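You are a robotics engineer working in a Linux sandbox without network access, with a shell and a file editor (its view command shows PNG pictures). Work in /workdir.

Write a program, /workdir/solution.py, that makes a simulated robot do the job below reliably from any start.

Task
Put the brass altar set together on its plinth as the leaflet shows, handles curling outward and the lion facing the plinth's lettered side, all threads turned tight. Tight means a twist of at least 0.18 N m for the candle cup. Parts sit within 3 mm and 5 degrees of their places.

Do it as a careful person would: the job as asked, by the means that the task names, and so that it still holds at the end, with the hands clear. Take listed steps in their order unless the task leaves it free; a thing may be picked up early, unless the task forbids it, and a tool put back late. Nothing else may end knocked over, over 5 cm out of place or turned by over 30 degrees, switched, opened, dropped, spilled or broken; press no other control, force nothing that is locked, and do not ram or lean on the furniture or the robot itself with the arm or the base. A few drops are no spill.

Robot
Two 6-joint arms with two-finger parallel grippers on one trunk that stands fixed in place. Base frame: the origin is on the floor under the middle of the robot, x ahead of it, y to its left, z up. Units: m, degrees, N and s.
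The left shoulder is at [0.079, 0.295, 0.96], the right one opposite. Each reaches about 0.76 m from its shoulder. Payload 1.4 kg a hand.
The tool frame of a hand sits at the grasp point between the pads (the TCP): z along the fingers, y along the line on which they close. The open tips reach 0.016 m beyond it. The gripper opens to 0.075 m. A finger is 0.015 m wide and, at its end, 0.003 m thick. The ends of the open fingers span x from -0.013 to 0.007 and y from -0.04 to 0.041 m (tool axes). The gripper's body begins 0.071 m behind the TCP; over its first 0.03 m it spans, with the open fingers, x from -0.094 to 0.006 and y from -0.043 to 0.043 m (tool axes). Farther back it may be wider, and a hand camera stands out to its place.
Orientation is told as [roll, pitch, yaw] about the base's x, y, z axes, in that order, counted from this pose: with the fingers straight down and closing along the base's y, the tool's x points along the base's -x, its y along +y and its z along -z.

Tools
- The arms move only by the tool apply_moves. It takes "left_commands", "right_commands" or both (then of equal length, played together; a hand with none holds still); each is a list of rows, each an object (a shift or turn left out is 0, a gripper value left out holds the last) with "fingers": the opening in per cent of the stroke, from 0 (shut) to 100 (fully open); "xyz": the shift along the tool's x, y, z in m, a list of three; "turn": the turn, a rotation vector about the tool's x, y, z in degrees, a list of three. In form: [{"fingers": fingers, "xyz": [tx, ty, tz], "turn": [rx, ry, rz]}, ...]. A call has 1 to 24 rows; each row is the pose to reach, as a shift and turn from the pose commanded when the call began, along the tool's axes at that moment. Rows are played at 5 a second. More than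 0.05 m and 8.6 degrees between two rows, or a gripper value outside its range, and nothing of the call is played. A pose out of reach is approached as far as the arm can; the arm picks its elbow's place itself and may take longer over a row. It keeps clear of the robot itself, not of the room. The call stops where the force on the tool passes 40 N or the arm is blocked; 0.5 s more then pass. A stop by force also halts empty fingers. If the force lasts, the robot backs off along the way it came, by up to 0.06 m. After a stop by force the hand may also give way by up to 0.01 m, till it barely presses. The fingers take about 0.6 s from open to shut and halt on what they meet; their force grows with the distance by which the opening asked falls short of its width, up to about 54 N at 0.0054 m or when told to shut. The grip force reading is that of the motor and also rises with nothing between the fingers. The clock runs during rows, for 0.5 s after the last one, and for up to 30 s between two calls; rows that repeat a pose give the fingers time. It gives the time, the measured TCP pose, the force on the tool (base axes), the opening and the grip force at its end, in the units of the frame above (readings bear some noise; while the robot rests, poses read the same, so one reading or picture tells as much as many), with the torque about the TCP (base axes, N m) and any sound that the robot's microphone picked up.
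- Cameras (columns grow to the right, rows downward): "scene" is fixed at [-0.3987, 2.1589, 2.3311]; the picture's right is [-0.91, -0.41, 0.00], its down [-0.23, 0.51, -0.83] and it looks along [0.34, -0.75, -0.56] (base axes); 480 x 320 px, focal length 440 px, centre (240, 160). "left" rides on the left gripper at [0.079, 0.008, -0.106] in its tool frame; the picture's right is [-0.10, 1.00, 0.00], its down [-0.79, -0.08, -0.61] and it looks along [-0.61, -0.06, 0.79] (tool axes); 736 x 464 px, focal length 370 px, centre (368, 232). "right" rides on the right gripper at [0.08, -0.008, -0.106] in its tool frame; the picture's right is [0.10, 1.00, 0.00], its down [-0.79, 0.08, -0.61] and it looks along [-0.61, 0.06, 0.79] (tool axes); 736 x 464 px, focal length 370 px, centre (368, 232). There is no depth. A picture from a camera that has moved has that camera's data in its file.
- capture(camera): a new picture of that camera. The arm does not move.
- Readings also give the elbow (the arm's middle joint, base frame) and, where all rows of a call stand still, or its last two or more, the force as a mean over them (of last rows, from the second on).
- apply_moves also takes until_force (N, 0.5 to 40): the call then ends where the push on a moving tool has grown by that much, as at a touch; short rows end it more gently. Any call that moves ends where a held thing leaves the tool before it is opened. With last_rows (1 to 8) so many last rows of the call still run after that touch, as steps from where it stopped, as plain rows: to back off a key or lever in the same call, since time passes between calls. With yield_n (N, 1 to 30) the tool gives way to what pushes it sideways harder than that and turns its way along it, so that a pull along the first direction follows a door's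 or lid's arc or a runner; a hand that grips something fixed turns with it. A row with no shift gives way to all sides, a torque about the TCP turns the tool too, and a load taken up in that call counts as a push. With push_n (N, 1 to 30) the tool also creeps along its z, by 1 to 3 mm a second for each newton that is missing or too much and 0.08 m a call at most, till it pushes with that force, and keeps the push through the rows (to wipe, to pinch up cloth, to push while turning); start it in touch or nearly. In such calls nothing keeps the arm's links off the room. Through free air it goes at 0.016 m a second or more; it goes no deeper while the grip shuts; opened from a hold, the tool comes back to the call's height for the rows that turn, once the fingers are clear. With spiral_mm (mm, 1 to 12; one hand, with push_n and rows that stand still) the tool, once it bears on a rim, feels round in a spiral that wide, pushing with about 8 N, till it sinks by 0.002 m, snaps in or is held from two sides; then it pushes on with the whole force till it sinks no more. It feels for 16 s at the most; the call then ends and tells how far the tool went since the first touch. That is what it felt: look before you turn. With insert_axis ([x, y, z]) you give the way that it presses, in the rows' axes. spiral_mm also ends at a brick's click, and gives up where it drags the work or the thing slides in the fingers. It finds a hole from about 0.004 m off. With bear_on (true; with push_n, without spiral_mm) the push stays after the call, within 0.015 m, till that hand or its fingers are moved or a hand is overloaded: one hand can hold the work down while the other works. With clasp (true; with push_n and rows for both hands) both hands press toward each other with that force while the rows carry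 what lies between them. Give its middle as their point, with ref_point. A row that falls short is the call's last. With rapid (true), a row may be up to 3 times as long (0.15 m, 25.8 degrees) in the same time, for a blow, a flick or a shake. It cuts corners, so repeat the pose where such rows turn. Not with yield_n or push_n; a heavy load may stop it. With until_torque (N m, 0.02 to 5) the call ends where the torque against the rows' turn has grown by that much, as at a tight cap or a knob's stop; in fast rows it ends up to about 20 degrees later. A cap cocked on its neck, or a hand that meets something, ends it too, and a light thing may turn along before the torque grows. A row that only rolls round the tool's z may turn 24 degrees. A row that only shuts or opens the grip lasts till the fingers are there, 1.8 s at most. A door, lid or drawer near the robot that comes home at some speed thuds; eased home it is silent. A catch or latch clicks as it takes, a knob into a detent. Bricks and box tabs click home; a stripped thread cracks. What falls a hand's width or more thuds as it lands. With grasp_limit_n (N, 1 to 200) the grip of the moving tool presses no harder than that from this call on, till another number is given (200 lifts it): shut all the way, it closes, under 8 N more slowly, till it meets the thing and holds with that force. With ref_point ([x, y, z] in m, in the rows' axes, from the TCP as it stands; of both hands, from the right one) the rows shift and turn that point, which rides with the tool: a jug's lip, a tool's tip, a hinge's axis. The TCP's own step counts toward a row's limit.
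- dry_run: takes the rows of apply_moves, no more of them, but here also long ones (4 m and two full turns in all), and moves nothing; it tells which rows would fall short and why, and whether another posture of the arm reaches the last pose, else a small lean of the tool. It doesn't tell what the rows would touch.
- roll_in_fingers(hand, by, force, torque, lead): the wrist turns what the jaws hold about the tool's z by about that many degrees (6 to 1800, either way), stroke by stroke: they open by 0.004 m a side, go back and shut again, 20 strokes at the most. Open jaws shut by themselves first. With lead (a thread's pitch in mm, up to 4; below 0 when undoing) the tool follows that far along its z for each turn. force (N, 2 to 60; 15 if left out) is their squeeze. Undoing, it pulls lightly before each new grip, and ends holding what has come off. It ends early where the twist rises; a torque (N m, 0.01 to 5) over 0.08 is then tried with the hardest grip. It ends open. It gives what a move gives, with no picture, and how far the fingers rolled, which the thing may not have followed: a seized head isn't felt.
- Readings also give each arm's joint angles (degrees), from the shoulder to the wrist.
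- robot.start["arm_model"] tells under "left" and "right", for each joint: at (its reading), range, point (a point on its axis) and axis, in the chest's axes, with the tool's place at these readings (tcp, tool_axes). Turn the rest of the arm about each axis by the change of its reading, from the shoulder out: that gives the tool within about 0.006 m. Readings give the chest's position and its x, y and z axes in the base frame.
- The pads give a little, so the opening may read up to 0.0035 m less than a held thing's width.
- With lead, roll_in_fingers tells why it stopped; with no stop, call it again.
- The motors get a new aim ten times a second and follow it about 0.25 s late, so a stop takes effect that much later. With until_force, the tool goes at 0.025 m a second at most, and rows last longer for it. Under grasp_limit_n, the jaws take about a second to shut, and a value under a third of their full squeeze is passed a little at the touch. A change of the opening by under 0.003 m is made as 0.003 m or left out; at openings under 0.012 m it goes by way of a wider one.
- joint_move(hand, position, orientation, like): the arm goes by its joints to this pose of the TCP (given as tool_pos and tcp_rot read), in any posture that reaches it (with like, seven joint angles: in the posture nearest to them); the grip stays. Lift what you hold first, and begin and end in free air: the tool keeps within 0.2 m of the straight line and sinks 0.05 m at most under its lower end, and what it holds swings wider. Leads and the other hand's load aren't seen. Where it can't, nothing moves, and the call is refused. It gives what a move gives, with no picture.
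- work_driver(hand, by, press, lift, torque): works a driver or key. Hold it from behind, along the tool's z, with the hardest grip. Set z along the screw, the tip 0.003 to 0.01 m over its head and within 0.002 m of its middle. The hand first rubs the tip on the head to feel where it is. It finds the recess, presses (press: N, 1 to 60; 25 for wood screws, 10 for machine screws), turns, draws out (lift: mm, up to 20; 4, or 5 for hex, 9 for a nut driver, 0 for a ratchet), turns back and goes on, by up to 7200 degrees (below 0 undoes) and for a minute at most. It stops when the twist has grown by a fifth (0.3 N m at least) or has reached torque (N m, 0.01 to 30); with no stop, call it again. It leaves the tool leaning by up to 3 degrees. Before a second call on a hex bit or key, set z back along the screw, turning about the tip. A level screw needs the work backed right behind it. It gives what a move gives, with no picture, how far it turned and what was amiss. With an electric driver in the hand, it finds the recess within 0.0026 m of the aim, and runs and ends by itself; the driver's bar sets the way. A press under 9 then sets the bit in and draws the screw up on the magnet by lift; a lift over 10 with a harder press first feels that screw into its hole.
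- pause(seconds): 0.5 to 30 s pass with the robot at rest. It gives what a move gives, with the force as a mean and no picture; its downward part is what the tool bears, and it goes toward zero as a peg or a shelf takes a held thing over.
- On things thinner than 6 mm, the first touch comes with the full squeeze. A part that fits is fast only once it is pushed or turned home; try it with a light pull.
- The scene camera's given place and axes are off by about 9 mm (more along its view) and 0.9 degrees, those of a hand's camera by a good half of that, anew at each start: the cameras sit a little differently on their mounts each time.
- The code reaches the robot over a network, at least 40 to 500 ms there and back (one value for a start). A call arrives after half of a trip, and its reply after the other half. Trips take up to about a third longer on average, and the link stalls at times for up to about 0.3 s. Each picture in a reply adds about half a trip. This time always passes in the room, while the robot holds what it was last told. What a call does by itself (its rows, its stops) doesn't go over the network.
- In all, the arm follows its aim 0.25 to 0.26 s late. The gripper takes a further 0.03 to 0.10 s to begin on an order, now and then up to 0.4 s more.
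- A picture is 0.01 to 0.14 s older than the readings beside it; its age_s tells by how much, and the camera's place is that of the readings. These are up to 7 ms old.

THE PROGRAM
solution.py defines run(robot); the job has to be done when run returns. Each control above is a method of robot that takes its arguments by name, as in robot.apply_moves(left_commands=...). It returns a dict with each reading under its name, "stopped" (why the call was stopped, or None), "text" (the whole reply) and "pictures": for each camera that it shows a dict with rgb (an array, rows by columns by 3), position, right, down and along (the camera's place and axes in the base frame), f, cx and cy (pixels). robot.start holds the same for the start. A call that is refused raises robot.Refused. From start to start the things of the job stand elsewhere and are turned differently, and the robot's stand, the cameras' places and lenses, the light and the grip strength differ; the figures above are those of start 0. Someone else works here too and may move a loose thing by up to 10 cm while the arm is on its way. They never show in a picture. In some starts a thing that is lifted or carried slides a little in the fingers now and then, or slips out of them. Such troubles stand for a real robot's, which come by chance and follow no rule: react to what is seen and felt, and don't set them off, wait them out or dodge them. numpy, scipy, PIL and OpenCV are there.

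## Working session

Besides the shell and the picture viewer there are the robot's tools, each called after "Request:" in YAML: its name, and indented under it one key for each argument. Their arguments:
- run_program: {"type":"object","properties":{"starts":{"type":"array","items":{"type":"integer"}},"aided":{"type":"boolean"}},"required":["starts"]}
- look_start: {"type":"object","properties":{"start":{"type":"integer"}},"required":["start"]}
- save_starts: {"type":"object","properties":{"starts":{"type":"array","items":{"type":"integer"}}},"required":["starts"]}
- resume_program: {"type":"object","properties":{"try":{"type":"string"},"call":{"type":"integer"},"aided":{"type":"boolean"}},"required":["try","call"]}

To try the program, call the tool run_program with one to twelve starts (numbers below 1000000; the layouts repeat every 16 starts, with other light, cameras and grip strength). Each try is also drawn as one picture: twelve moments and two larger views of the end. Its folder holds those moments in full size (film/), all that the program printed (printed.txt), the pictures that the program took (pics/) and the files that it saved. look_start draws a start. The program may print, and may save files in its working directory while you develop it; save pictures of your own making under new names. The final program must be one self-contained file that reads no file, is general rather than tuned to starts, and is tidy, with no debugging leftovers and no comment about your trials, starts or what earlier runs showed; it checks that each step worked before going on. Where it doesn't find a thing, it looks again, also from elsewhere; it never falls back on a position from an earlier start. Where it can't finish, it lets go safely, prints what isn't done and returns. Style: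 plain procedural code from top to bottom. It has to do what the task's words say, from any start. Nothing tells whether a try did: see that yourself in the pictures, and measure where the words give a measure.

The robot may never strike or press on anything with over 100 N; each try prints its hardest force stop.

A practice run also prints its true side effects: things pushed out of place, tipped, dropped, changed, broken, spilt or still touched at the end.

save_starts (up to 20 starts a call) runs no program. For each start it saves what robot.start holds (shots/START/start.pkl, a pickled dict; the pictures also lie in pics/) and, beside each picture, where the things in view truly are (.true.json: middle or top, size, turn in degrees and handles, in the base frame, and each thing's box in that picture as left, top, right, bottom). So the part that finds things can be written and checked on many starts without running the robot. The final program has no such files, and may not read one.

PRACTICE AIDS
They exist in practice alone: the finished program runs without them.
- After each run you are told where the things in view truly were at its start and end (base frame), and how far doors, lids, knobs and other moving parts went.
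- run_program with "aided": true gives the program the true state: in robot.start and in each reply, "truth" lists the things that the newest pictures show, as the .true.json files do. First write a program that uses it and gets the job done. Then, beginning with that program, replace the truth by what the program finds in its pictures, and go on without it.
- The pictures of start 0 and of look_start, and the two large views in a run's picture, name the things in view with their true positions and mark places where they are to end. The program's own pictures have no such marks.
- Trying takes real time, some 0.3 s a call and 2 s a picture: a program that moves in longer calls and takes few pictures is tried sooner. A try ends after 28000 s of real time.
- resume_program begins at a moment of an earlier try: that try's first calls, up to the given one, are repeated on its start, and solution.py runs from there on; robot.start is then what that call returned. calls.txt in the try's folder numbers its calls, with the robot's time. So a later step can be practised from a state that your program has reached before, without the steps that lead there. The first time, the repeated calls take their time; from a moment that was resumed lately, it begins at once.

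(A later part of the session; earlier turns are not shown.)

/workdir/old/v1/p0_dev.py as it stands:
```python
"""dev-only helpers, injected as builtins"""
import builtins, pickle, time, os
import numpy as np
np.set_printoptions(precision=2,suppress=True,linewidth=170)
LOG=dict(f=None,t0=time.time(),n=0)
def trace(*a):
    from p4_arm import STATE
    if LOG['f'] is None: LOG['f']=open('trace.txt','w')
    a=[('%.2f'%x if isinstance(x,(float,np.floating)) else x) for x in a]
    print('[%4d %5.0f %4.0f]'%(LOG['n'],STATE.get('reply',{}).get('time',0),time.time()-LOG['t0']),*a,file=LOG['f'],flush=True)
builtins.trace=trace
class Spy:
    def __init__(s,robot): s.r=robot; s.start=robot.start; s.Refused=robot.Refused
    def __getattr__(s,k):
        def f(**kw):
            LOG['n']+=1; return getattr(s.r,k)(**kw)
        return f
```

```bash
cd /workdir; cat dev/p0_dev.py dev/devtools.py dev/p1_geometry.py dev/p2_shapes.py
```

```text
import os; os.environ['OPENBLAS_NUM_THREADS']='1'  # DEV
import sys; sys.path.insert(0,'/workdir/dev')  # DEV
from devtools import trace, Spy, snap  # DEV
"""dev-only helpers"""
import pickle, time, os, sys
import numpy as np, cv2
cv2.setNumThreads(1)
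np.set_printoptions(precision=2,suppress=True,linewidth=200)
LOG=dict(f=None,t0=time.time(),n=0,t=0,echo=False)
def trace(*a):
    a=[('%.2f'%x if isinstance(x,(float,np.floating)) else x) for x in a]
    if LOG['echo']: return print('[%.1f]'%(time.time()-LOG['t0']),*a)
    if LOG['f'] is None: LOG['f']=open('trace.txt','w')
    print('[%d %.0f %.0f]'%(LOG['n'],LOG['t'],time.time()-LOG['t0']),*a,file=LOG['f'],flush=True)
class Spy:
    def __init__(s,robot): s.r=robot; s.start=robot.start; s.Refused=robot.Refused
    def __getattr__(s,k):
        def f(**kw):
            LOG['n']+=1; r=getattr(s.r,k)(**kw); LOG['t']=r.get('time',LOG['t']); LOG['last']=r; return r
        return f
def snap(*a): pass
import cv2
import numpy as np
from scipy.interpolate import CubicSpline
from scipy.linalg import block_diag
from scipy.ndimage import map_coordinates
from scipy.spatial import ConvexHull, cKDTree
from scipy.spatial.transform import Rotation

# ---------------------------------------------------------------- geometry

MM = 0.001
UP = np.array([0.0, 0.0, 1.0])


def unit(v):
    v = np.asarray(v, float)
    return v / (np.linalg.norm(v, axis=-1, keepdims=True) + 1e-12)


def pose(R=np.eye(3), p=(0, 0, 0)):
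    """A 4 x 4 pose. This and the next helpers also take stacks of poses."""
    T = np.zeros(np.broadcast_shapes(np.shape(R)[:-2], np.shape(p)[:-1]) + (4, 4))
    T[..., :3, :3], T[..., :3, 3], T[..., 3, 3] = R, p, 1
    return T


def shift(x=0.0, y=0.0, z=0.0):
    return pose(p=np.stack(np.broadcast_arrays(x, y, z), -1))


def turn(axis, degrees):
    i, j = {"x": (1, 2), "y": (2, 0), "z": (0, 1)}[axis]
    c, s = np.cos(np.radians(degrees)), np.sin(np.radians(degrees))
    T = np.tile(np.eye(4), np.shape(degrees) + (1, 1))
    T[..., i, i], T[..., i, j], T[..., j, i], T[..., j, j] = c, -s, s, c
    return T


def inverse(T):
    R = np.swapaxes(T[..., :3, :3], -1, -2)
    return pose(R, -(R @ T[..., :3, 3:])[..., 0])


def apply(T, points):
    moved = np.asarray(points) @ np.swapaxes(T[..., :3, :3], -1, -2)
    return moved + (T[:3, 3] if T.ndim == 2 else T[..., None, :3, 3])


def combine(*stacks):
    """Every product of one pose from each stack."""
    T = np.eye(4)[None]
    for stack_of_poses in stacks:
        T = (T[:, None] @ np.reshape(stack_of_poses, (1, -1, 4, 4))).reshape(-1, 4, 4)
    return T


def from_twist(x):
    return pose(cv2.Rodrigues(np.array(x[3:], float))[0], x[:3])


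def to_twist(T):
    return np.r_[T[:3, 3], Rotation.from_matrix(T[:3, :3]).as_rotvec()]


def gap(A, B):
    """Distance (m) and angle (degrees) between two poses."""
    x = to_twist(inverse(A) @ B)
    return np.linalg.norm(x[:3]), np.degrees(np.linalg.norm(x[3:]))


def heading(v):
    return np.degrees(np.arctan2(v[..., 1], v[..., 0]))


def lean(T):
    """The angle of a pose's z axis from straight up."""
    return np.degrees(np.arccos(np.clip(T[..., 2, 2], -1, 1)))


def wrap(degrees, period=360.0):
    return (degrees + period / 2) % period - period / 2


# ---------------------------------------------------------------- solids, in mm


def polygon_distance(polygon, u, v):
    """Signed distance to a polygon, negative inside."""
    best, inside = np.full(u.shape, np.inf), np.zeros(u.shape, bool)
    for a, b in zip(polygon, np.roll(polygon, -1, 0)):
        e, du, dv = b - a, u - a[0], v - a[1]
        t = np.clip((du * e[0] + dv * e[1]) / (e @ e + 1e-12), 0, 1)
        best = np.minimum(best, (du - t * e[0]) ** 2 + (dv - t * e[1]) ** 2)
        inside ^= ((a[1] > v) != (b[1] > v)) & (du < e[0] * dv / (e[1] + 1e-12))
    return np.sqrt(best) * np.where(inside, -1, 1)


def profile_distance(profile, r, z):
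    """Signed distance to a profile of (radius, height); an open one is closed inward."""
    if np.abs(profile[0] - profile[-1]).max() > 1e-9:
        profile = np.vstack([[-500, profile[0, 1]], profile, [-500, profile[-1, 1]]])
    if r.size < 50000:
        return polygon_distance(profile, r, z)
    step = max(0.25, np.sqrt(np.ptp(r) * np.ptp(z) / 60000))
    table = polygon_distance(profile, *np.meshgrid(np.arange(r.min(), r.max() + step, step),
                                                   np.arange(z.min(), z.max() + step, step), indexing="ij"))
    return map_coordinates(table, [(r - r.min()) / step, (z - z.min()) / step], order=1, mode="nearest")


def lathe(profile, T=np.eye(4), sectors=64):
    """A solid of revolution; the profile runs from the bottom round the outside."""
    profile = np.array(profile, float)
    a = np.arange(sectors) * 2 * np.pi / sectors
    r, z = profile[:, :1], profile[:, 1:]
    mesh = np.stack([r * np.cos(a), r * np.sin(a), z + 0 * a], -1)
    return dict(mesh=mesh, T=T, distance=lambda p: profile_distance(profile, np.hypot(p[:, 0], p[:, 1]), p[:, 2]))


def moulding(outline, profile, T=np.eye(4)):
    """An anticlockwise outline, widened by r at each height z of the profile."""
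    outline, profile = np.array(outline, float), np.array(profile, float)
    out = unit(np.roll(outline, -1, 0) - outline)[:, ::-1] * [1, -1]
    mitre = (out + np.roll(out, 1, 0)) / (1 + np.sum(out * np.roll(out, 1, 0), 1, keepdims=True))
    mesh = np.array([np.c_[outline + r * mitre, np.full(len(outline), z)] for r, z in profile])

    def distance(p):
        if len(outline) == 4:
            r = np.max([(p[:, :2] - a) @ n for a, n in zip(outline, out)], 0)
        else:
            r = polygon_distance(outline, p[:, 0], p[:, 1])
        return profile_distance(profile, r, p[:, 2])
    return dict(mesh=mesh, T=T, distance=distance)


def rectangle(a, b):
    return [(a, -b), (a, b), (-a, b), (-a, -b)]


def slab(bottom, top):
    return [(-0.3, bottom), (0, bottom), (0, top), (-0.3, top)]


def box(x0, x1, y0, y1, z0, z1):
    return moulding([(x1, y0), (x1, y1), (x0, y1), (x0, y0)], slab(z0, z1))


def curve(points):
    """A smooth profile through the points."""
    t = np.arange(len(points))
    return list(CubicSpline(t, points, bc_type="natural")(np.arange(0, t[-1] + 0.1, 0.5)))


def spheroid(centre, radius, half_length=None, axis=(0, 0, 1)):
    a = np.linspace(-np.pi / 2, np.pi / 2, 13)
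    R = Rotation.align_vectors([unit(axis)], [UP])[0].as_matrix()
    return lathe(np.c_[radius * np.cos(a), (half_length or radius) * np.sin(a)], pose(R, centre), 20)


def stack(levels):
    """A solid through rectangles (z, x0, x1, y0, y1) at rising heights."""
    L = np.array(levels, float)
    rings = [[(x1, y0, z), (x1, y1, z), (x0, y1, z), (x0, y0, z)] for z, x0, x1, y0, y1 in L]
    mesh = np.array([[np.mean(rings[0], 0)] * 4] + rings + [[np.mean(rings[-1], 0)] * 4])

    def distance(p):
        x0, x1, y0, y1 = (np.interp(p[:, 2], L[:, 0], L[:, k]) for k in (1, 2, 3, 4))
        d = np.array([np.maximum(0.75 * (x0 - p[:, 0]), p[:, 0] - x1), np.maximum(y0 - p[:, 1], p[:, 1] - y1),
                      np.maximum(L[0, 0] - p[:, 2], p[:, 2] - L[-1, 0])])
        return np.linalg.norm(np.maximum(d, 0), axis=0) + np.minimum(d.max(0), 0)
    return dict(mesh=mesh, T=np.eye(4), distance=distance)


def solids_distance(solids, points):
    return np.min([s["distance"](apply(inverse(s["T"]), points)) for s in solids] + [np.full(len(points), 1e3)], 0)


def mesh_edges(solid):
    """Start, end and the two face normals of every edge of a solid."""
    A = apply(solid["T"], solid["mesh"])
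    B = np.roll(A, -1, 1)
    N = unit(np.cross(B[:-1] - A[1:], B[1:] - A[:-1]))
    rings, seams = (A[1:-1], B[1:-1], N[:-1], N[1:]), (A[:-1], A[1:], np.roll(N, 1, 1), N)
    return [np.vstack([r.reshape(-1, 3), s.reshape(-1, 3)]) for r, s in zip(rings, seams)]


def build_model(solids, step=1.0):
    """Edge samples, surface points and a distance grid of a union of solids, in metres."""
    samples = []
    for solid in solids:
        a, b, n1, n2 = mesh_edges(solid)
        count = np.ceil(np.linalg.norm(b - a, axis=1) / 1.2 - 1e-6).astype(int)
        count[np.sum(n1 * n2, 1) > 1 - 1e-7] = 0
        edge = np.repeat(np.arange(len(a)), count)
        along = (np.arange(len(edge)) - np.repeat(np.cumsum(count) - count, count) + 0.5) / count[edge]
        p = a[edge] + along[:, None] * (b - a)[edge]
        others = [s for s in solids if s is not solid]
        bare = np.maximum(*(solids_distance(others, p + 0.4 * n[edge]) for n in (n1, n2))) > 0.1
        samples.append([x[bare] for x in (p, (b - a)[edge] / count[edge, None], n1[edge], n2[edge])])
    p, piece, n1, n2 = (np.vstack(x) for x in zip(*samples))
    corners = np.vstack([apply(s["T"], s["mesh"]).reshape(-1, 3) for s in solids])
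    low, high = corners.min(0) - 4 * step, corners.max(0) + 4 * step
    cells = np.stack(np.meshgrid(*(np.arange(a, b, step) for a, b in zip(low, high)), indexing="ij"), -1)
    grid = solids_distance(solids, cells.reshape(-1, 3)).reshape(cells.shape[:3])
    skin = cells[(grid <= 0.3 * step) & (grid > -0.9 * step)]
    skin = skin[np.unique(np.floor(skin / max(3.0, 2.5 * step)), axis=0, return_index=True)[1]]
    return dict(p=p * MM, piece=piece * MM, n1=n1, n2=n2, crease=np.sum(n1 * n2, 1) < np.cos(np.radians(24)),
                grid=(grid * MM).astype(np.float32), low=low * MM, high=cells[-1, -1, -1] * MM, step=step * MM,
                skin=skin * MM, hull=corners[ConvexHull(corners).vertices] * MM, centre=cells[grid < 0].mean(0) * MM)


def model_distance(model, points):
    """Distance of points (in the model's frame) from its surface."""
    near = np.clip(points, model["low"], model["high"])
    d = map_coordinates(model["grid"], ((near - model["low"]) / model["step"]).T, order=1, mode="nearest")
    beyond = np.linalg.norm(points - near, axis=1)
    return np.where(beyond > 0, np.hypot(beyond + 3 * model["step"], d - 3 * model["step"]), d)


def blocked(model, points, eye, margin):
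    """Which of the points the model hides from the eye (all in the model's frame)."""
    ray = eye - points
    length = np.linalg.norm(ray, axis=1)
    ray = ray / length[:, None] + 1e-12
    a, b = (model["low"] - points) / ray, (model["high"] - points) / ray
    first, last = np.maximum(np.minimum(a, b).max(1), 0), np.minimum(np.maximum(a, b).min(1), length)
    hit = last > first
    if hit.any():
        count = int(min(90, (last - first)[hit].max() / (1.3 * model["step"]))) + 2
        t = first[hit, None] + (last - first)[hit, None] * np.linspace(0, 1, count)
        d = model_distance(model, (points[hit, None] + t[..., None] * ray[hit, None]).reshape(-1, 3)).reshape(t.shape)
        hit[hit] = (d < np.minimum(margin, 0.1 * t) - 0.15 * MM).any(1)
    return hit

# ---------------------------------------------------------------- the things, in mm, each on its own foot

LEG_HEADINGS = (-90, 30, 150)
PLINTH_TOP = 27.0
SOCKET_X, SOCKET_TOP = 49.4, 66.0


def plinth_solids():
    """The lettered side faces -y."""
    edge = [(2 * np.cos(a) - 2, PLINTH_TOP - 2 + 2 * np.sin(a)) for a in np.radians(np.arange(0, 91, 18))]
    frame = [(-1, 27), (0, 27), (0, 33.6), (-3.2, 33.6), (-5.1, 31.3), (-5.1, 27), (-1, 27)]
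    return [moulding(rectangle(174.9, 54.9), [(-5, 4), (0, 4)] + edge + [(-5, PLINTH_TOP)])] + \
        [moulding(rectangle(30.8, 30.8), frame, shift(x)) for x in (-130, 130)]


def ring_solids():
    ring = [(11, 27), (12.1, 27), (12.1, 32.7), (8.9, 32.7), (6.8, 29.8), (6.8, 27), (11, 27)]
    return [lathe(ring, turn("z", a) @ shift(32), 40) for a in LEG_HEADINGS]


def censer_solids():
    body = [(0, 22), (16, 22.5)] + curve([(25, 26), (31, 31), (38.2, 38), (42, 46), (43.7, 52.2)]) + \
        [(44.5, 53.2), (44.5, 54.6)] + curve([(43.7, 55.5), (41.1, 63), (36.4, 70), (27.7, 77.4)]) + \
        [(27.7, 94.4), (29, 95.9), (29, 97), (24.5, 97), (23.3, 92), (23.3, 51.5), (0, 51.5)]
    socket = [(-7, 47.8), (0, 47.8), (0, SOCKET_TOP), (-1.7, SOCKET_TOP), (-3.1, 62.5), (-3.1, 51), (-7, 51)]
    leg = [(0, 0), (3.6, 0)] + curve([(6, 2), (5.9, 6), (5.2, 12), (4.9, 18), (5.7, 24), (8.1, 30)]) + [(0, 36)]
    return [lathe(body)] + [moulding(rectangle(7.4, 7.4), socket, shift(x)) for x in (-SOCKET_X, SOCKET_X)] + \
        [lathe(leg, turn("z", a) @ shift(32), 24) for a in LEG_HEADINGS]


def ash_cup_solids():
    return [lathe([(0, 0), (19.7, 0), (22.4, 2.7), (22.4, 34), (29, 34), (29, 46), (20.8, 46), (19.6, 42.1),
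                   (19.6, 3), (0, 3)])]


def handle_solids():
    """The curl points along +x."""
    inner = [(4.1, 15.1), (3.4, 30.1), (-3.5, 48.2), (-2.3, 63.2), (4.6, 74.5), (15.8, 77.5)]
    outer = [(14.7, 83.2), (0.6, 79.9), (-8.6, 65.4), (-9.7, 48.3), (-2.9, 30.1), (-4.1, 15.1)]
    return [moulding(inner + outer, slab(-7, 7), turn("x", 90)),
            lathe([(0, -7.5), (5.6, -7.5), (5.6, 7.5), (0, 7.5)], turn("x", 90) @ shift(15.6, 77.2), 32),
            moulding(rectangle(4.1, 4), [(-3, 0), (-0.9, 0), (0, 1.5), (0, 16), (-3, 16)])]


def lid_solids():
    """The lion faces -y."""
    dome = [(0, 0), (17, 0), (18.5, 1.5), (18.5, 8), (28.9, 8)] + \
        curve([(28.9, 10.9), (26.7, 15), (23.3, 19), (18.4, 23), (13.9, 26.3)]) + [(0, 26.3)]
    lion = [spheroid((0, -4.6, 54.2), 8.4), spheroid((0, -12.6, 52.4), 4.8), spheroid((0, -2.9, 39.5), 8.1, 8.6),
            spheroid((0, 4.7, 33), 8.6, 10, (0, 1, 0)), spheroid((0, 13.9, 44.1), 3.4, 8.9, (0, 0.26, 1))]
    lion += [spheroid((7.5 * k, -2.9, 61.3), 1.5, 3.1) for k in (-1, 1)]
    lion += [spheroid((5.1 * k, -9.1, 33.3), 2.5, 8.5) for k in (-1, 1)]
    lion += [spheroid((8 * np.sin(a), 1.1, 52.2 + 8 * np.cos(a)), 2.7) for a in np.radians(np.arange(-3, 4) * 41.3)]
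    return [lathe(dome)] + lion


def candlestick_solids():
    stem = [(0, 4)] + curve([(21.5, 10.7), (20.7, 14), (17.1, 20), (12.5, 28.5)]) + [(6.4, 37.1)] + \
        curve([(8.5, 42), (11.2, 48), (12.3, 54), (12.6, 60), (10.5, 66), (8.5, 72), (7.8, 80), (7.6, 90)]) + \
        [(8.8, 95.1), (12, 99.5), (12, 104.2), (3.9, 104.2), (3.9, 130), (2.9, 131), (0, 131)]
    return [moulding(rectangle(24.8, 24.8), [(-5, 0), (0, 0), (0, 7.3), (-1.6, 10.7), (-5, 10.7)]),
            lathe(stem, sectors=48)]


def pan_solids():
    return [lathe([(4.2, 0), (27, 0), (36, 5.9), (36, 7.2), (25.8, 1.9), (11.9, 1.9), (11.9, 16), (4.2, 16), (4.2, 0)])]


def candle_cup_solids():
    return [lathe([(4.6, 10), (4.6, 0), (11.3, 0), (13.5, 13.7), (14.7, 17.9), (14.8, 32.8), (15.8, 37), (10.7, 37),
                   (10.7, 17.3), (4.6, 17.3), (4.6, 10)], sectors=48)]


def leaflet_solids():
    return [moulding([(-97, 0), (97, 0), (10, 265), (2, 265)], slab(-210, 210), turn("x", 90))]


# A finger's cross-sections in the tool frame: z, x from and to, inner and outer face.
FINGER = [(-60, -90, 6.5, 4.7, 26.3), (-44, -66, 6.4, 3.8, 20.2), (-28, -48.3, 6.2, 2.9, 13.5),
          (-12, -33.6, 6.1, 1.8, 7.1), (-2, -19.3, 6, 0, 5.5), (6, -13.2, 6, 0, 4), (14, -4.9, 5.9, -0.1, 2.6)]

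# Kind: its solids, the step of its distance grid, and its material.
SHAPES = {
    "plinth": (plinth_solids, 1.2, "wood"),
    "rings": (ring_solids, 0.8, "brass"),
    "censer": (censer_solids, 1.0, "brass"),
    "ash cup": (ash_cup_solids, 0.8, "copper"),
    "handle": (handle_solids, 0.6, "brass"),
    "lid": (lid_solids, 0.8, "brass"),
    "candlestick": (candlestick_solids, 0.8, "brass"),
    "drip pan": (pan_solids, 0.6, "brass"),
    "candle cup": (candle_cup_solids, 0.6, "brass"),
    "block": (lambda: [box(-45, 45, -15.5, 15.5, 0, 20), box(-61, 61, -11, 11, 0, 3)], 1.5, "wood"),
    "leaflet": (leaflet_solids, 5.0, "paper"),
    "finger +": (lambda: [stack(FINGER)], 1.0, "grey"),
    "finger -": (lambda: [stack([(z, a, b, -d, -c) for z, a, b, c, d in FINGER])], 1.0, "grey"),
    "palm": (lambda: [box(-94, 10, -66, 66, -92, -57), box(-73, -15, -29, 29, -200, -92)], 3.0, "grey"),
}
MODELS = {}

# How many turns about its own axis leave a kind of part as it was; a round one is tried in 24.
FOLDS = {"censer": 1, "ash cup": 24, "handle": 1, "lid": 1, "candlestick": 4, "drip pan": 24, "candle cup": 24}

# In the leaflet's order: each part, what it sits on, its pose there, and how far it is lowered into it.
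PLACES = {
    "censer": ("plinth", shift(z=PLINTH_TOP * MM), 0.006),
    "ash cup": ("censer", shift(z=0.063), 0.034),
    "handle 1": ("censer", shift(0.0494, 0, 0.051), 0.015),
    "handle 2": ("censer", shift(-0.0494, 0, 0.051) @ turn("z", 180), 0.015),
    "lid": ("ash cup", shift(z=0.038), 0.008),
    "candlestick 1": ("plinth", shift(0.13, 0, PLINTH_TOP * MM), 0.007),
    "candlestick 2": ("plinth", shift(-0.13, 0, PLINTH_TOP * MM), 0.007),
    "drip pan 1": ("candlestick 1", shift(z=0.1042), 0.027),
    "drip pan 2": ("candlestick 2", shift(z=0.1042), 0.027),
    "candle cup 1": ("candlestick 1", shift(z=0.1202), 0.011),
    "candle cup 2": ("candlestick 2", shift(z=0.1202), 0.011),
}
PARTS = {name: name.rstrip(" 12") for name in PLACES}


def symmetries(kind):
    return turn("z", np.arange(FOLDS[kind]) * 360 / FOLDS[kind])


def headings(kind, rest, step=15):
    """A rest pose turned about the vertical, in all the ways that differ."""
    return turn("z", np.arange(0, 360 / (FOLDS[kind] if abs(rest[2, 2]) > 0.99 else 1), step)) @ rest


def rest_poses(kind):
    """The poses in which a part lies still on a level surface, with its centre over the origin."""
    centre = MODELS[kind]["centre"]
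    planes = ConvexHull(MODELS[kind]["hull"] - centre).equations
    planes = planes[((-planes[:, 3:] * planes[:, :3]) @ planes[:, :3].T + planes[:, 3]).max(1) < 1e-5]
    rests = []
    for plane in planes[np.argsort(-planes[:, 3])]:
        if all((symmetries(kind)[:, :3, :3] @ plane[:3] @ T[2, :3]).min() > -np.cos(np.radians(20)) for T in rests):
            R = Rotation.align_vectors([-UP], [plane[:3]])[0].as_matrix()
            rests.append(pose(R, -plane[3] * UP - R @ centre))
    return rests


def build_models():
    for kind, (solids, step, paint) in SHAPES.items():
        MODELS[kind] = dict(build_model(solids(), step), paint=paint)
    for kind in FOLDS:
        MODELS[kind]["rests"] = rest_poses(kind)
```

```bash
cd /workdir; cat dev/p3_frames.py dev/p4_vision.py
```

```text
# ---------------------------------------------------------------- the scene: a tree of frames

SIDES = {"left": 1, "right": -1}
FRAMES = {}
STATE = {}


class Setback(Exception):
    """A step went wrong in a way that another look and another try may mend."""


def add_frame(name, parent, rel, kind=None):
    FRAMES[name] = dict(parent=parent, rel=rel, drift=np.zeros(6), kind=kind, model=MODELS.get(kind))


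def lineage(name):
    return [] if name is None else [name] + lineage(FRAMES[name]["parent"])


def world(name):
    return np.eye(4) if name is None else world(FRAMES[name]["parent"]) @ FRAMES[name]["rel"]


def put(name, T, parent=None):
    """Give a frame the world pose T; from now on it rides on the parent."""
    FRAMES[name].update(parent=parent, rel=inverse(world(parent)) @ T, drift=np.zeros(6))


def nudge(name, x):
    """Shift a frame along, and turn it in place about, its parent's axes. For a hand, x corrects its joints."""
    frame = FRAMES[name]
    frame["drift"] = frame["drift"] + x
    frame["rel"] = pose(from_twist(x)[:3, :3] @ frame["rel"][:3, :3], frame["rel"][:3, 3] + x[:3])


def spread(x, y, z, rx, ry, rz):
    """The covariance of a pose from its spreads in mm and degrees."""
    return np.diag(np.r_[np.array([x, y, z]) * MM, np.radians([rx, ry, rz])] ** 2)


def bodies():
    return [name for name, frame in FRAMES.items() if frame["model"] is not None]


def obstacles():
    return [name for name in bodies() if lineage(name)[-1] not in SIDES]


def own_parts(hand):
    return [hand + " " + kind for kind in ("finger +", "finger -", "palm")]


def held(hand):
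    return next((name for name in bodies() if FRAMES[name]["parent"] == hand and name not in own_parts(hand)), None)


def table_height():
    return world("table")[2, 3]


# ---------------------------------------------------------------- the arms

LIMITS = np.array([[-148, 173], [-88, 118], [20, 175], [-88, 88], [2, 178], [-118, 118]])
UPPER_ARM, FOREARM = 0.264, np.array([0.245, 0.06])
FINGERS_DOWN = turn("y", 180)
STROKE = 0.075
ARMS = {}


def other(hand):
    return "right" if hand == "left" else "left"


def shoulder(hand):
    return STATE["chest"] @ shift(0.06, 0.3 * SIDES[hand])


def joint_frames(hand, q):
    """The frames of the six joints and of the tool."""
    side, q = SIDES[hand], np.moveaxis(q, -1, 0)
    frames = [shoulder(hand) @ turn("z", -side * q[0])]
    for link in (shift(0.02) @ turn("y", q[1]), shift(z=UPPER_ARM) @ turn("y", q[2] - 90),
                 shift(FOREARM[0], 0, FOREARM[1]) @ turn("y", q[3]), shift(0.074) @ turn("z", side * (q[4] - 90)),
                 turn("x", -side * q[5]), shift(0.1663, 0, -0.044) @ turn("y", 90)):
        frames.append(frames[-1] @ link)
    return frames


def solve_joints(hand, T):
    """The joint angles for tool poses, and the degrees left to the nearest limit."""
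    side, T = SIDES[hand], inverse(shoulder(hand)) @ T
    wrist = T[..., :3, 3] - 0.1663 * T[..., :3, 2] - 0.044 * T[..., :3, 0]
    swing = np.arctan2(wrist[..., 1], wrist[..., 0])
    c, s = np.cos(swing)[..., None], np.sin(swing)[..., None]
    ahead, across = c * T[..., 0, :3] + s * T[..., 1, :3], c * T[..., 1, :3] - s * T[..., 0, :3]
    yaw, pitch = np.arcsin(np.clip(across[..., 2], -1, 1)), np.arctan2(-T[..., 2, 2], ahead[..., 2])
    out = np.hypot(wrist[..., 0], wrist[..., 1]) - 0.02 - 0.074 * np.cos(pitch)
    high = wrist[..., 2] + 0.074 * np.sin(pitch)
    a, b, c = UPPER_ARM, np.hypot(*FOREARM), np.hypot(out, high)
    raised = np.arctan2(out, high) - np.arccos(np.clip((a * a + c * c - b * b) / (2 * a * c), -1, 1))
    bent = np.arccos(np.clip((c * c - a * a - b * b) / (2 * a * b), -1, 1)) + np.arctan2(*FOREARM[::-1])
    q = np.degrees(np.stack([-side * swing, raised, bent, pitch - raised - bent + np.pi / 2, np.pi / 2 + side * yaw,
                             -side * np.arctan2(across[..., 0], across[..., 1])], -1))
    read = q - joint_errors(hand)
    return q, np.minimum(read - LIMITS[:, 0], LIMITS[:, 1] - read).min(-1)


def leaning(azimuth, tilt, roll=0):
    """Fingers tilted from straight down toward an azimuth, then rolled."""
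    return turn("z", azimuth) @ turn("y", -np.asarray(tilt)) @ FINGERS_DOWN @ turn("z", roll)


def joint_errors(hand):
    return np.degrees(FRAMES[hand]["drift"])


def joints(hand):
    return ARMS[hand]["read"] + joint_errors(hand)


def stage(readings):
    """Set the hands' frames from their joint readings and openings."""
    for hand, (q, opening) in readings.items():
        ARMS[hand].update(read=q, opening=opening)
        ARMS[hand]["links"] = joint_frames(hand, joints(hand))
        FRAMES[hand]["rel"] = ARMS[hand]["links"][-1]
        FRAMES[hand + " finger +"]["rel"] = shift(y=opening / 2)
        FRAMES[hand + " finger -"]["rel"] = shift(y=-opening / 2)


def read_pose(reply, hand):
    R = Rotation.from_euler("xyz", reply[hand + "_tcp_rot"], degrees=True).as_matrix()
    return pose(R, reply[hand + "_tool_pos"]) @ FINGERS_DOWN


def take_readings(reply):
    STATE["reply"] = reply
    STATE["readings"] = {h: (solve_joints(h, read_pose(reply, h))[0], reply[h + "_opening"]) for h in SIDES}
    stage(STATE["readings"])


def set_up_arms(robot):
    start = robot.start
    STATE.update(robot=robot, chest=pose(Rotation.from_matrix(np.array(start["chest axes"]).T).as_matrix(),
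                                         start["chest position"]))
    for hand in SIDES:
        picture = start["pictures"][hand]
        R = Rotation.from_matrix(np.array([picture["right"], picture["down"], picture["along"]]).T).as_matrix()
        ARMS[hand] = dict(lens=np.array([picture["f"], picture["cx"] - 0.5, picture["cy"] - 0.5]))
        add_frame(hand, None, np.eye(4))
        add_frame(hand + " camera", hand, inverse(read_pose(start, hand)) @ pose(R, picture["position"]))
        for name in own_parts(hand):
            add_frame(name, hand, np.eye(4), name[len(hand) + 1:])
    add_frame("table", None, shift(z=STATE["chest"][2, 3] - 0.22))
    take_readings(start)


# ---------------------------------------------------------------- pictures

TONES = np.float32([[0.35, 0.5, 0.15], [1, -1, 0], [0, 0.7, -0.7]]).T


def ramp(x, a, b):
    return np.clip((x - a) / (b - a), 0, 1)


def make_view(rgb, hand, readings):
    """A picture, with how much each pixel looks like each material. The grey gripper gives the white balance."""
    soft = cv2.GaussianBlur(rgb.astype(np.float32), (0, 0), 0.7) + 6
    red, yellow, light = np.log(soft[..., 0] / soft[..., 1]), np.log(soft[..., 1] / soft[..., 2]), soft[..., 1]
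    gripper = np.s_[425:, 290:450]
    red, yellow = red - np.median(red[gripper]), yellow - np.median(yellow[gripper])
    hue, depth = np.degrees(np.arctan2(yellow, red)), np.hypot(red, yellow)
    gleam = ramp(light, 170, 225) * ramp(yellow, 0.04, 0.12)
    paints = dict(
        brass=np.maximum(ramp(hue, 36, 50) * ramp(hue, 135, 115) * ramp(yellow, 0.2, 0.32), gleam),
        copper=ramp(hue, 18, 28) * ramp(hue, 58, 48) * ramp(depth, 0.36, 0.48),
        wood=ramp(hue, -40, -15) * ramp(red, 0.03, 0.13) * np.maximum(ramp(hue, 32, 22), ramp(hue, 55, 42) * ramp(depth, 0.5, 0.4)),
        grey=ramp(depth, 0.16, 0.08) * ramp(light, 170, 140),
        paper=ramp(light, 150, 190) * ramp(depth, 0.25, 0.15),
        green=ramp(red, -0.03, -0.12) * ramp(light, 190, 160))
    grain = np.median(np.linalg.norm(np.diff(cv2.blur(rgb[:400] @ TONES, (1, 3)), axis=1), axis=2))
    return dict(rgb=rgb, hand=hand, readings=readings, slack=np.zeros(6), lens=ARMS[hand]["lens"], faint=3 + 1.5 * grain,
                paints={k: np.uint8(255 * v) for k, v in paints.items()})


def look(hand):
    return make_view(STATE["robot"].capture(camera=hand)["pictures"][hand]["rgb"], hand, STATE["readings"])


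def each(views):
    """Go through views with the arms set as they stood for each, and leave them as they stand now."""
    try:
        for view in views:
            q, opening = view["readings"][view["hand"]]
            stage({**view["readings"], view["hand"]: (q + np.degrees(view["slack"]), opening)})
            yield view
    finally:
        stage(STATE["readings"])


def eye(view):
    return world(view["hand"] + " camera")


def paint_of(view, name):
    return view["paints"][FRAMES[name]["model"]["paint"]] * np.float32(1 / 255)


def project(lens, points):
    return points[..., :2] / np.maximum(points[..., 2:], 1e-3) * lens[0] + lens[1:]


def pixels(view, points):
    return project(view["lens"], apply(inverse(eye(view)), points))


def in_picture(u):
    return (u > 4).all(-1) & (u < [731, 459]).all(-1)


def pixel_ray(lens, u):
    u = np.asarray(u, float)
    return unit(np.concatenate([(u - lens[1:]) / lens[0], np.ones(u.shape[:-1] + (1,))], -1))


def sample(image, u, kind=cv2.INTER_LINEAR):
    u = np.clip(u, -9000, 9000).astype(np.float32)
    return cv2.remap(image, u[..., 0], u[..., 1], kind, borderMode=cv2.BORDER_REPLICATE)


def cover(view, names, grow):
    """The pixels within the bodies' convex outlines, grown by some pixels."""
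    mask = np.zeros(view["rgb"].shape[:2], np.uint8)
    for name in names:
        points = apply(inverse(eye(view)) @ world(name), FRAMES[name]["model"]["hull"])
        if (points[:, 2] > 0.02).sum() > 3:
            u = project(view["lens"], points[points[:, 2] > 0.02])
            cv2.fillConvexPoly(mask, cv2.convexHull(np.int32(np.round(u))), 1)
    return cv2.dilate(mask, np.ones((2 * grow + 1,) * 2, np.uint8))


# ---------------------------------------------------------------- fitting shapes to pictures


def outline(view, name, spacing):
    """The visible edge points of a body: place on it, pixel, normal, and whether it is an outer edge."""
    model, lens, to_camera = FRAMES[name]["model"], view["lens"], inverse(eye(view))
    T = to_camera @ world(name)
    if not in_picture(project(lens, apply(T, model["hull"]))).any():
        return None
    origin = inverse(T)[:3, 3]
    facing1, facing2 = (np.einsum("ij,ij->i", model[n], origin - model["p"]) > 0 for n in ("n1", "n2"))
    i = np.nonzero((facing1 != facing2) | (model["crease"] & facing1))[0]
    q = apply(T, model["p"][i])
    u = project(lens, q)
    along = project(lens, q + model["piece"][i] @ T[:3, :3].T) - u
    length = np.linalg.norm(along, axis=1) * ((q[:, 2] > 0.03) & in_picture(u))
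    if length.sum() < 10 * spacing:
        return None
    k = np.unique(np.searchsorted(np.cumsum(length), np.arange(0.5, length.sum(), spacing)))
    i, q, u, normal = i[k], q[k], u[k], unit(along[k])[:, ::-1] * [1, -1]
    outward = (model["n1"][i] + model["n2"][i]) @ T[:3, :3].T
    normal *= np.sign(np.sum((project(lens, q + 1e-4 * outward) - u) * normal, 1, keepdims=True) + 1e-12)
    lifted = model["p"][i] + 0.25 * MM * unit(model["n1"][i] * facing1[i, None] + model["n2"][i] * facing2[i, None])
    seen, outer = ~blocked(model, lifted, origin, 0), facing1[i] != facing2[i]
    lifted, past = apply(T, lifted), pixel_ray(lens, u + 2.0 * normal) * 0.9
    for body in bodies():
        back, shape = inverse(to_camera @ world(body)), FRAMES[body]["model"]
        if body != name and seen.any():
            margin = 0.3 * MM if body in lineage(name) or name in lineage(body) else 1.2 * MM
            seen[seen] = ~blocked(shape, apply(back, lifted[seen]), back[:3, 3], margin)
        if shape["paint"] == model["paint"] and (seen & outer).any():
            outer[seen & outer] = ~blocked(shape, apply(back, past[seen & outer]), back[:3, 3], 0)
    if seen.sum() < 6:
        return None
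    return dict(p=model["p"][i[seen]], u=u[seen], normal=normal[seen], outer=outer[seen])


def edge_candidates(view, name, line, reach):
    """Offsets and weights of the picture's edges along the normal of each outline point."""
    s = np.arange(-reach - 2.5, reach + 2.6, 0.5)
    track = line["u"][:, None] + s[None, :, None] * line["normal"][:, None]
    side, rgb = 1.2 * line["normal"][:, None, ::-1] * [1, -1], view["rgb"].astype(np.float32)
    tone = sum(sample(rgb, track + k * side, cv2.INTER_CUBIC) for k in (-1, 0, 1)) @ TONES / 3
    slope = np.linalg.norm(tone[:, 5:-3] - tone[:, 3:-5], axis=2)
    a, b, c = slope[:, :-2], slope[:, 1:-1], slope[:, 2:]
    peak = (b > a) & (b >= c)
    paint = sample(paint_of(view, name), track)
    inside, beyond = np.maximum(paint[:, :-10], paint[:, 2:-8]), np.minimum(paint[:, 10:], paint[:, 8:-2])
    match = np.where(line["outer"][:, None], 0.06 + 0.94 * inside * (1 - beyond), 0.15 + 0.45 * inside * beyond)
    offset = s[5:-5] + 0.25 * (a - c) / np.minimum(a - 2 * b + c, -1e-6) * peak
    return offset, peak * match * b ** 3 / (b ** 3 + view["faint"] ** 3)


def pixel_motion(view, name, points, free):
    """How the pixels of a body's points move as the free frames are nudged (points x 2 x 6 for each frame)."""
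    C, X = eye(view), apply(world(name), points)
    q = apply(inverse(C), X)
    G = np.stack([np.outer(1 / q[:, 2], C[:3, k]) - np.outer(q[:, k] / q[:, 2] ** 2, C[:3, 2]) for k in (0, 1)], 1)
    blocks = []
    for frame in free:
        moved = G * view["lens"][0] * ((frame in lineage(name)) - (frame in lineage(view["hand"] + " camera")))
        if frame in SIDES:
            side = SIDES[frame]
            for link, k, sign in zip(ARMS[frame]["links"], (2, 1, 1, 1, 2, 0), (-side, 1, 1, 1, side, -side)):
                blocks.append(moved @ np.cross(sign * link[:3, k], X - link[:3, 3])[..., None])
        else:
            axes = world(FRAMES[frame]["parent"])[:3, :3]
            blocks += [moved @ axes, np.cross((X - world(frame)[:3, 3])[:, None], moved) @ axes]
    return np.concatenate(blocks, 2)


def nudge_all(free, x):
    for name, part in zip(free, x.reshape(-1, 6)):
        nudge(name, part)
    stage(STATE["readings"])


def seek(views, names, priors, scale=1.0, tries=600, rounds=7):
    """Move the frames in priors (name: covariance) till the bodies' outlines enclose their colours: wide and rough."""
    free, parts = list(priors), []
    for view in each(views):
        for name in names:
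            line = outline(view, name, 6.0)
            if line and line["outer"].sum() > 3:
                p, u, normal = (line[key][line["outer"]] for key in ("p", "u", "normal"))
                parts.append((paint_of(view, name), u, normal, pixel_motion(view, name, p, free).reshape(2 * len(p), -1)))
    if not parts:
        return
    cov, drift = block_diag(*priors.values()), np.concatenate([FRAMES[name]["drift"] for name in free])
    random, mean, info, cov = np.random.default_rng(0), 0 * drift, np.linalg.inv(cov), cov * scale ** 2
    motion = np.vstack([part[3] for part in parts])
    for _ in range(rounds):
        width = np.clip(0.5 * np.sqrt(np.mean(np.sum(motion @ cov * motion, 1))), 1.5, 8.0)
        x = mean + random.standard_normal((tries, len(mean))) @ np.linalg.cholesky(cov).T
        x[0] = mean
        score = -0.002 * np.sum((x + drift) @ info * (x + drift), 1)
        for paint, u, normal, m in parts:
            soft, at = cv2.GaussianBlur(paint, (0, 0), 0.6 * width), u + (x @ m.T).reshape(tries, -1, 2)
            score += (sample(soft, at - width * normal) - sample(soft, at + width * normal)).sum(1) * 2 / len(motion)
        best = x[np.argsort(-score)[:tries // 15]]
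        mean, cov = best[:tries // 60].mean(0), 0.8 * np.cov(best.T) + 0.2 * cov
    nudge_all(free, mean)


def fit(views, names, priors, widths=(3.0, 1.6, 0.9), slack=0.001):
    """Move the frames in priors till the bodies' edges lie on the pictures' edges.

    Each view may also correct its arm's joints by about slack degrees. Returns for each body the share of its
    outer edge points that were found, their number, and the share of all its edge points."""
    free, slacks = list(priors), np.radians(np.repeat(slack * np.ones(len(views)), 6))
    info = np.linalg.inv(block_diag(*priors.values(), np.diag(slacks ** 2)))
    for width in widths:
        rows = []
        for k, view in enumerate(each(views)):
            for name in names:
                line = outline(view, name, max(2.5, width))
                if line:
                    J = np.einsum("ij,ijk->ik", line["normal"], pixel_motion(view, name, line["p"], free + [view["hand"]]))
                    J = np.hstack([J[:, :-6], np.kron(np.eye(len(views))[k], J[:, -6:])])
                    offset, weight = edge_candidates(view, name, line, int(3 * width) + 1)
                    rows.append((J, offset, weight, line["outer"], np.full(len(J), names.index(name))))
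        if not rows:
            return {name: (0.0, 0, 0.0) for name in names}
        J, offset, weight, outer, owner = (np.concatenate(column) for column in zip(*rows))
        drift = np.concatenate([FRAMES[name]["drift"] for name in free] + [view["slack"] for view in views])
        x = np.zeros(len(info))
        for _ in range(8):
            belief = weight * np.exp(-0.5 * ((offset - (J @ x)[:, None]) / width) ** 2)
            total = belief.sum(1)
            aim, trust = (belief * offset).sum(1) / (total + 1e-9), total / (total + 0.25) / (1.5 * width) ** 2
            x = np.linalg.solve(J.T @ (J * trust[:, None]) + info, J.T @ (trust * aim) - info @ drift)
        for view, part in zip(views, x[6 * len(free):].reshape(-1, 6)):
            view["slack"] = view["slack"] + part
        nudge_all(free, x)
    hit = (weight * (np.abs(offset - (J @ x)[:, None]) < 1.3)).max(1) > np.where(outer, 0.3, 0.2)
    return {name: (hit[outer & (owner == k)].sum() / (np.sum(outer & (owner == k)) + 3), np.sum(outer & (owner == k)),
                   hit[owner == k].sum() / (np.sum(owner == k) + 3)) for k, name in enumerate(names)}
```

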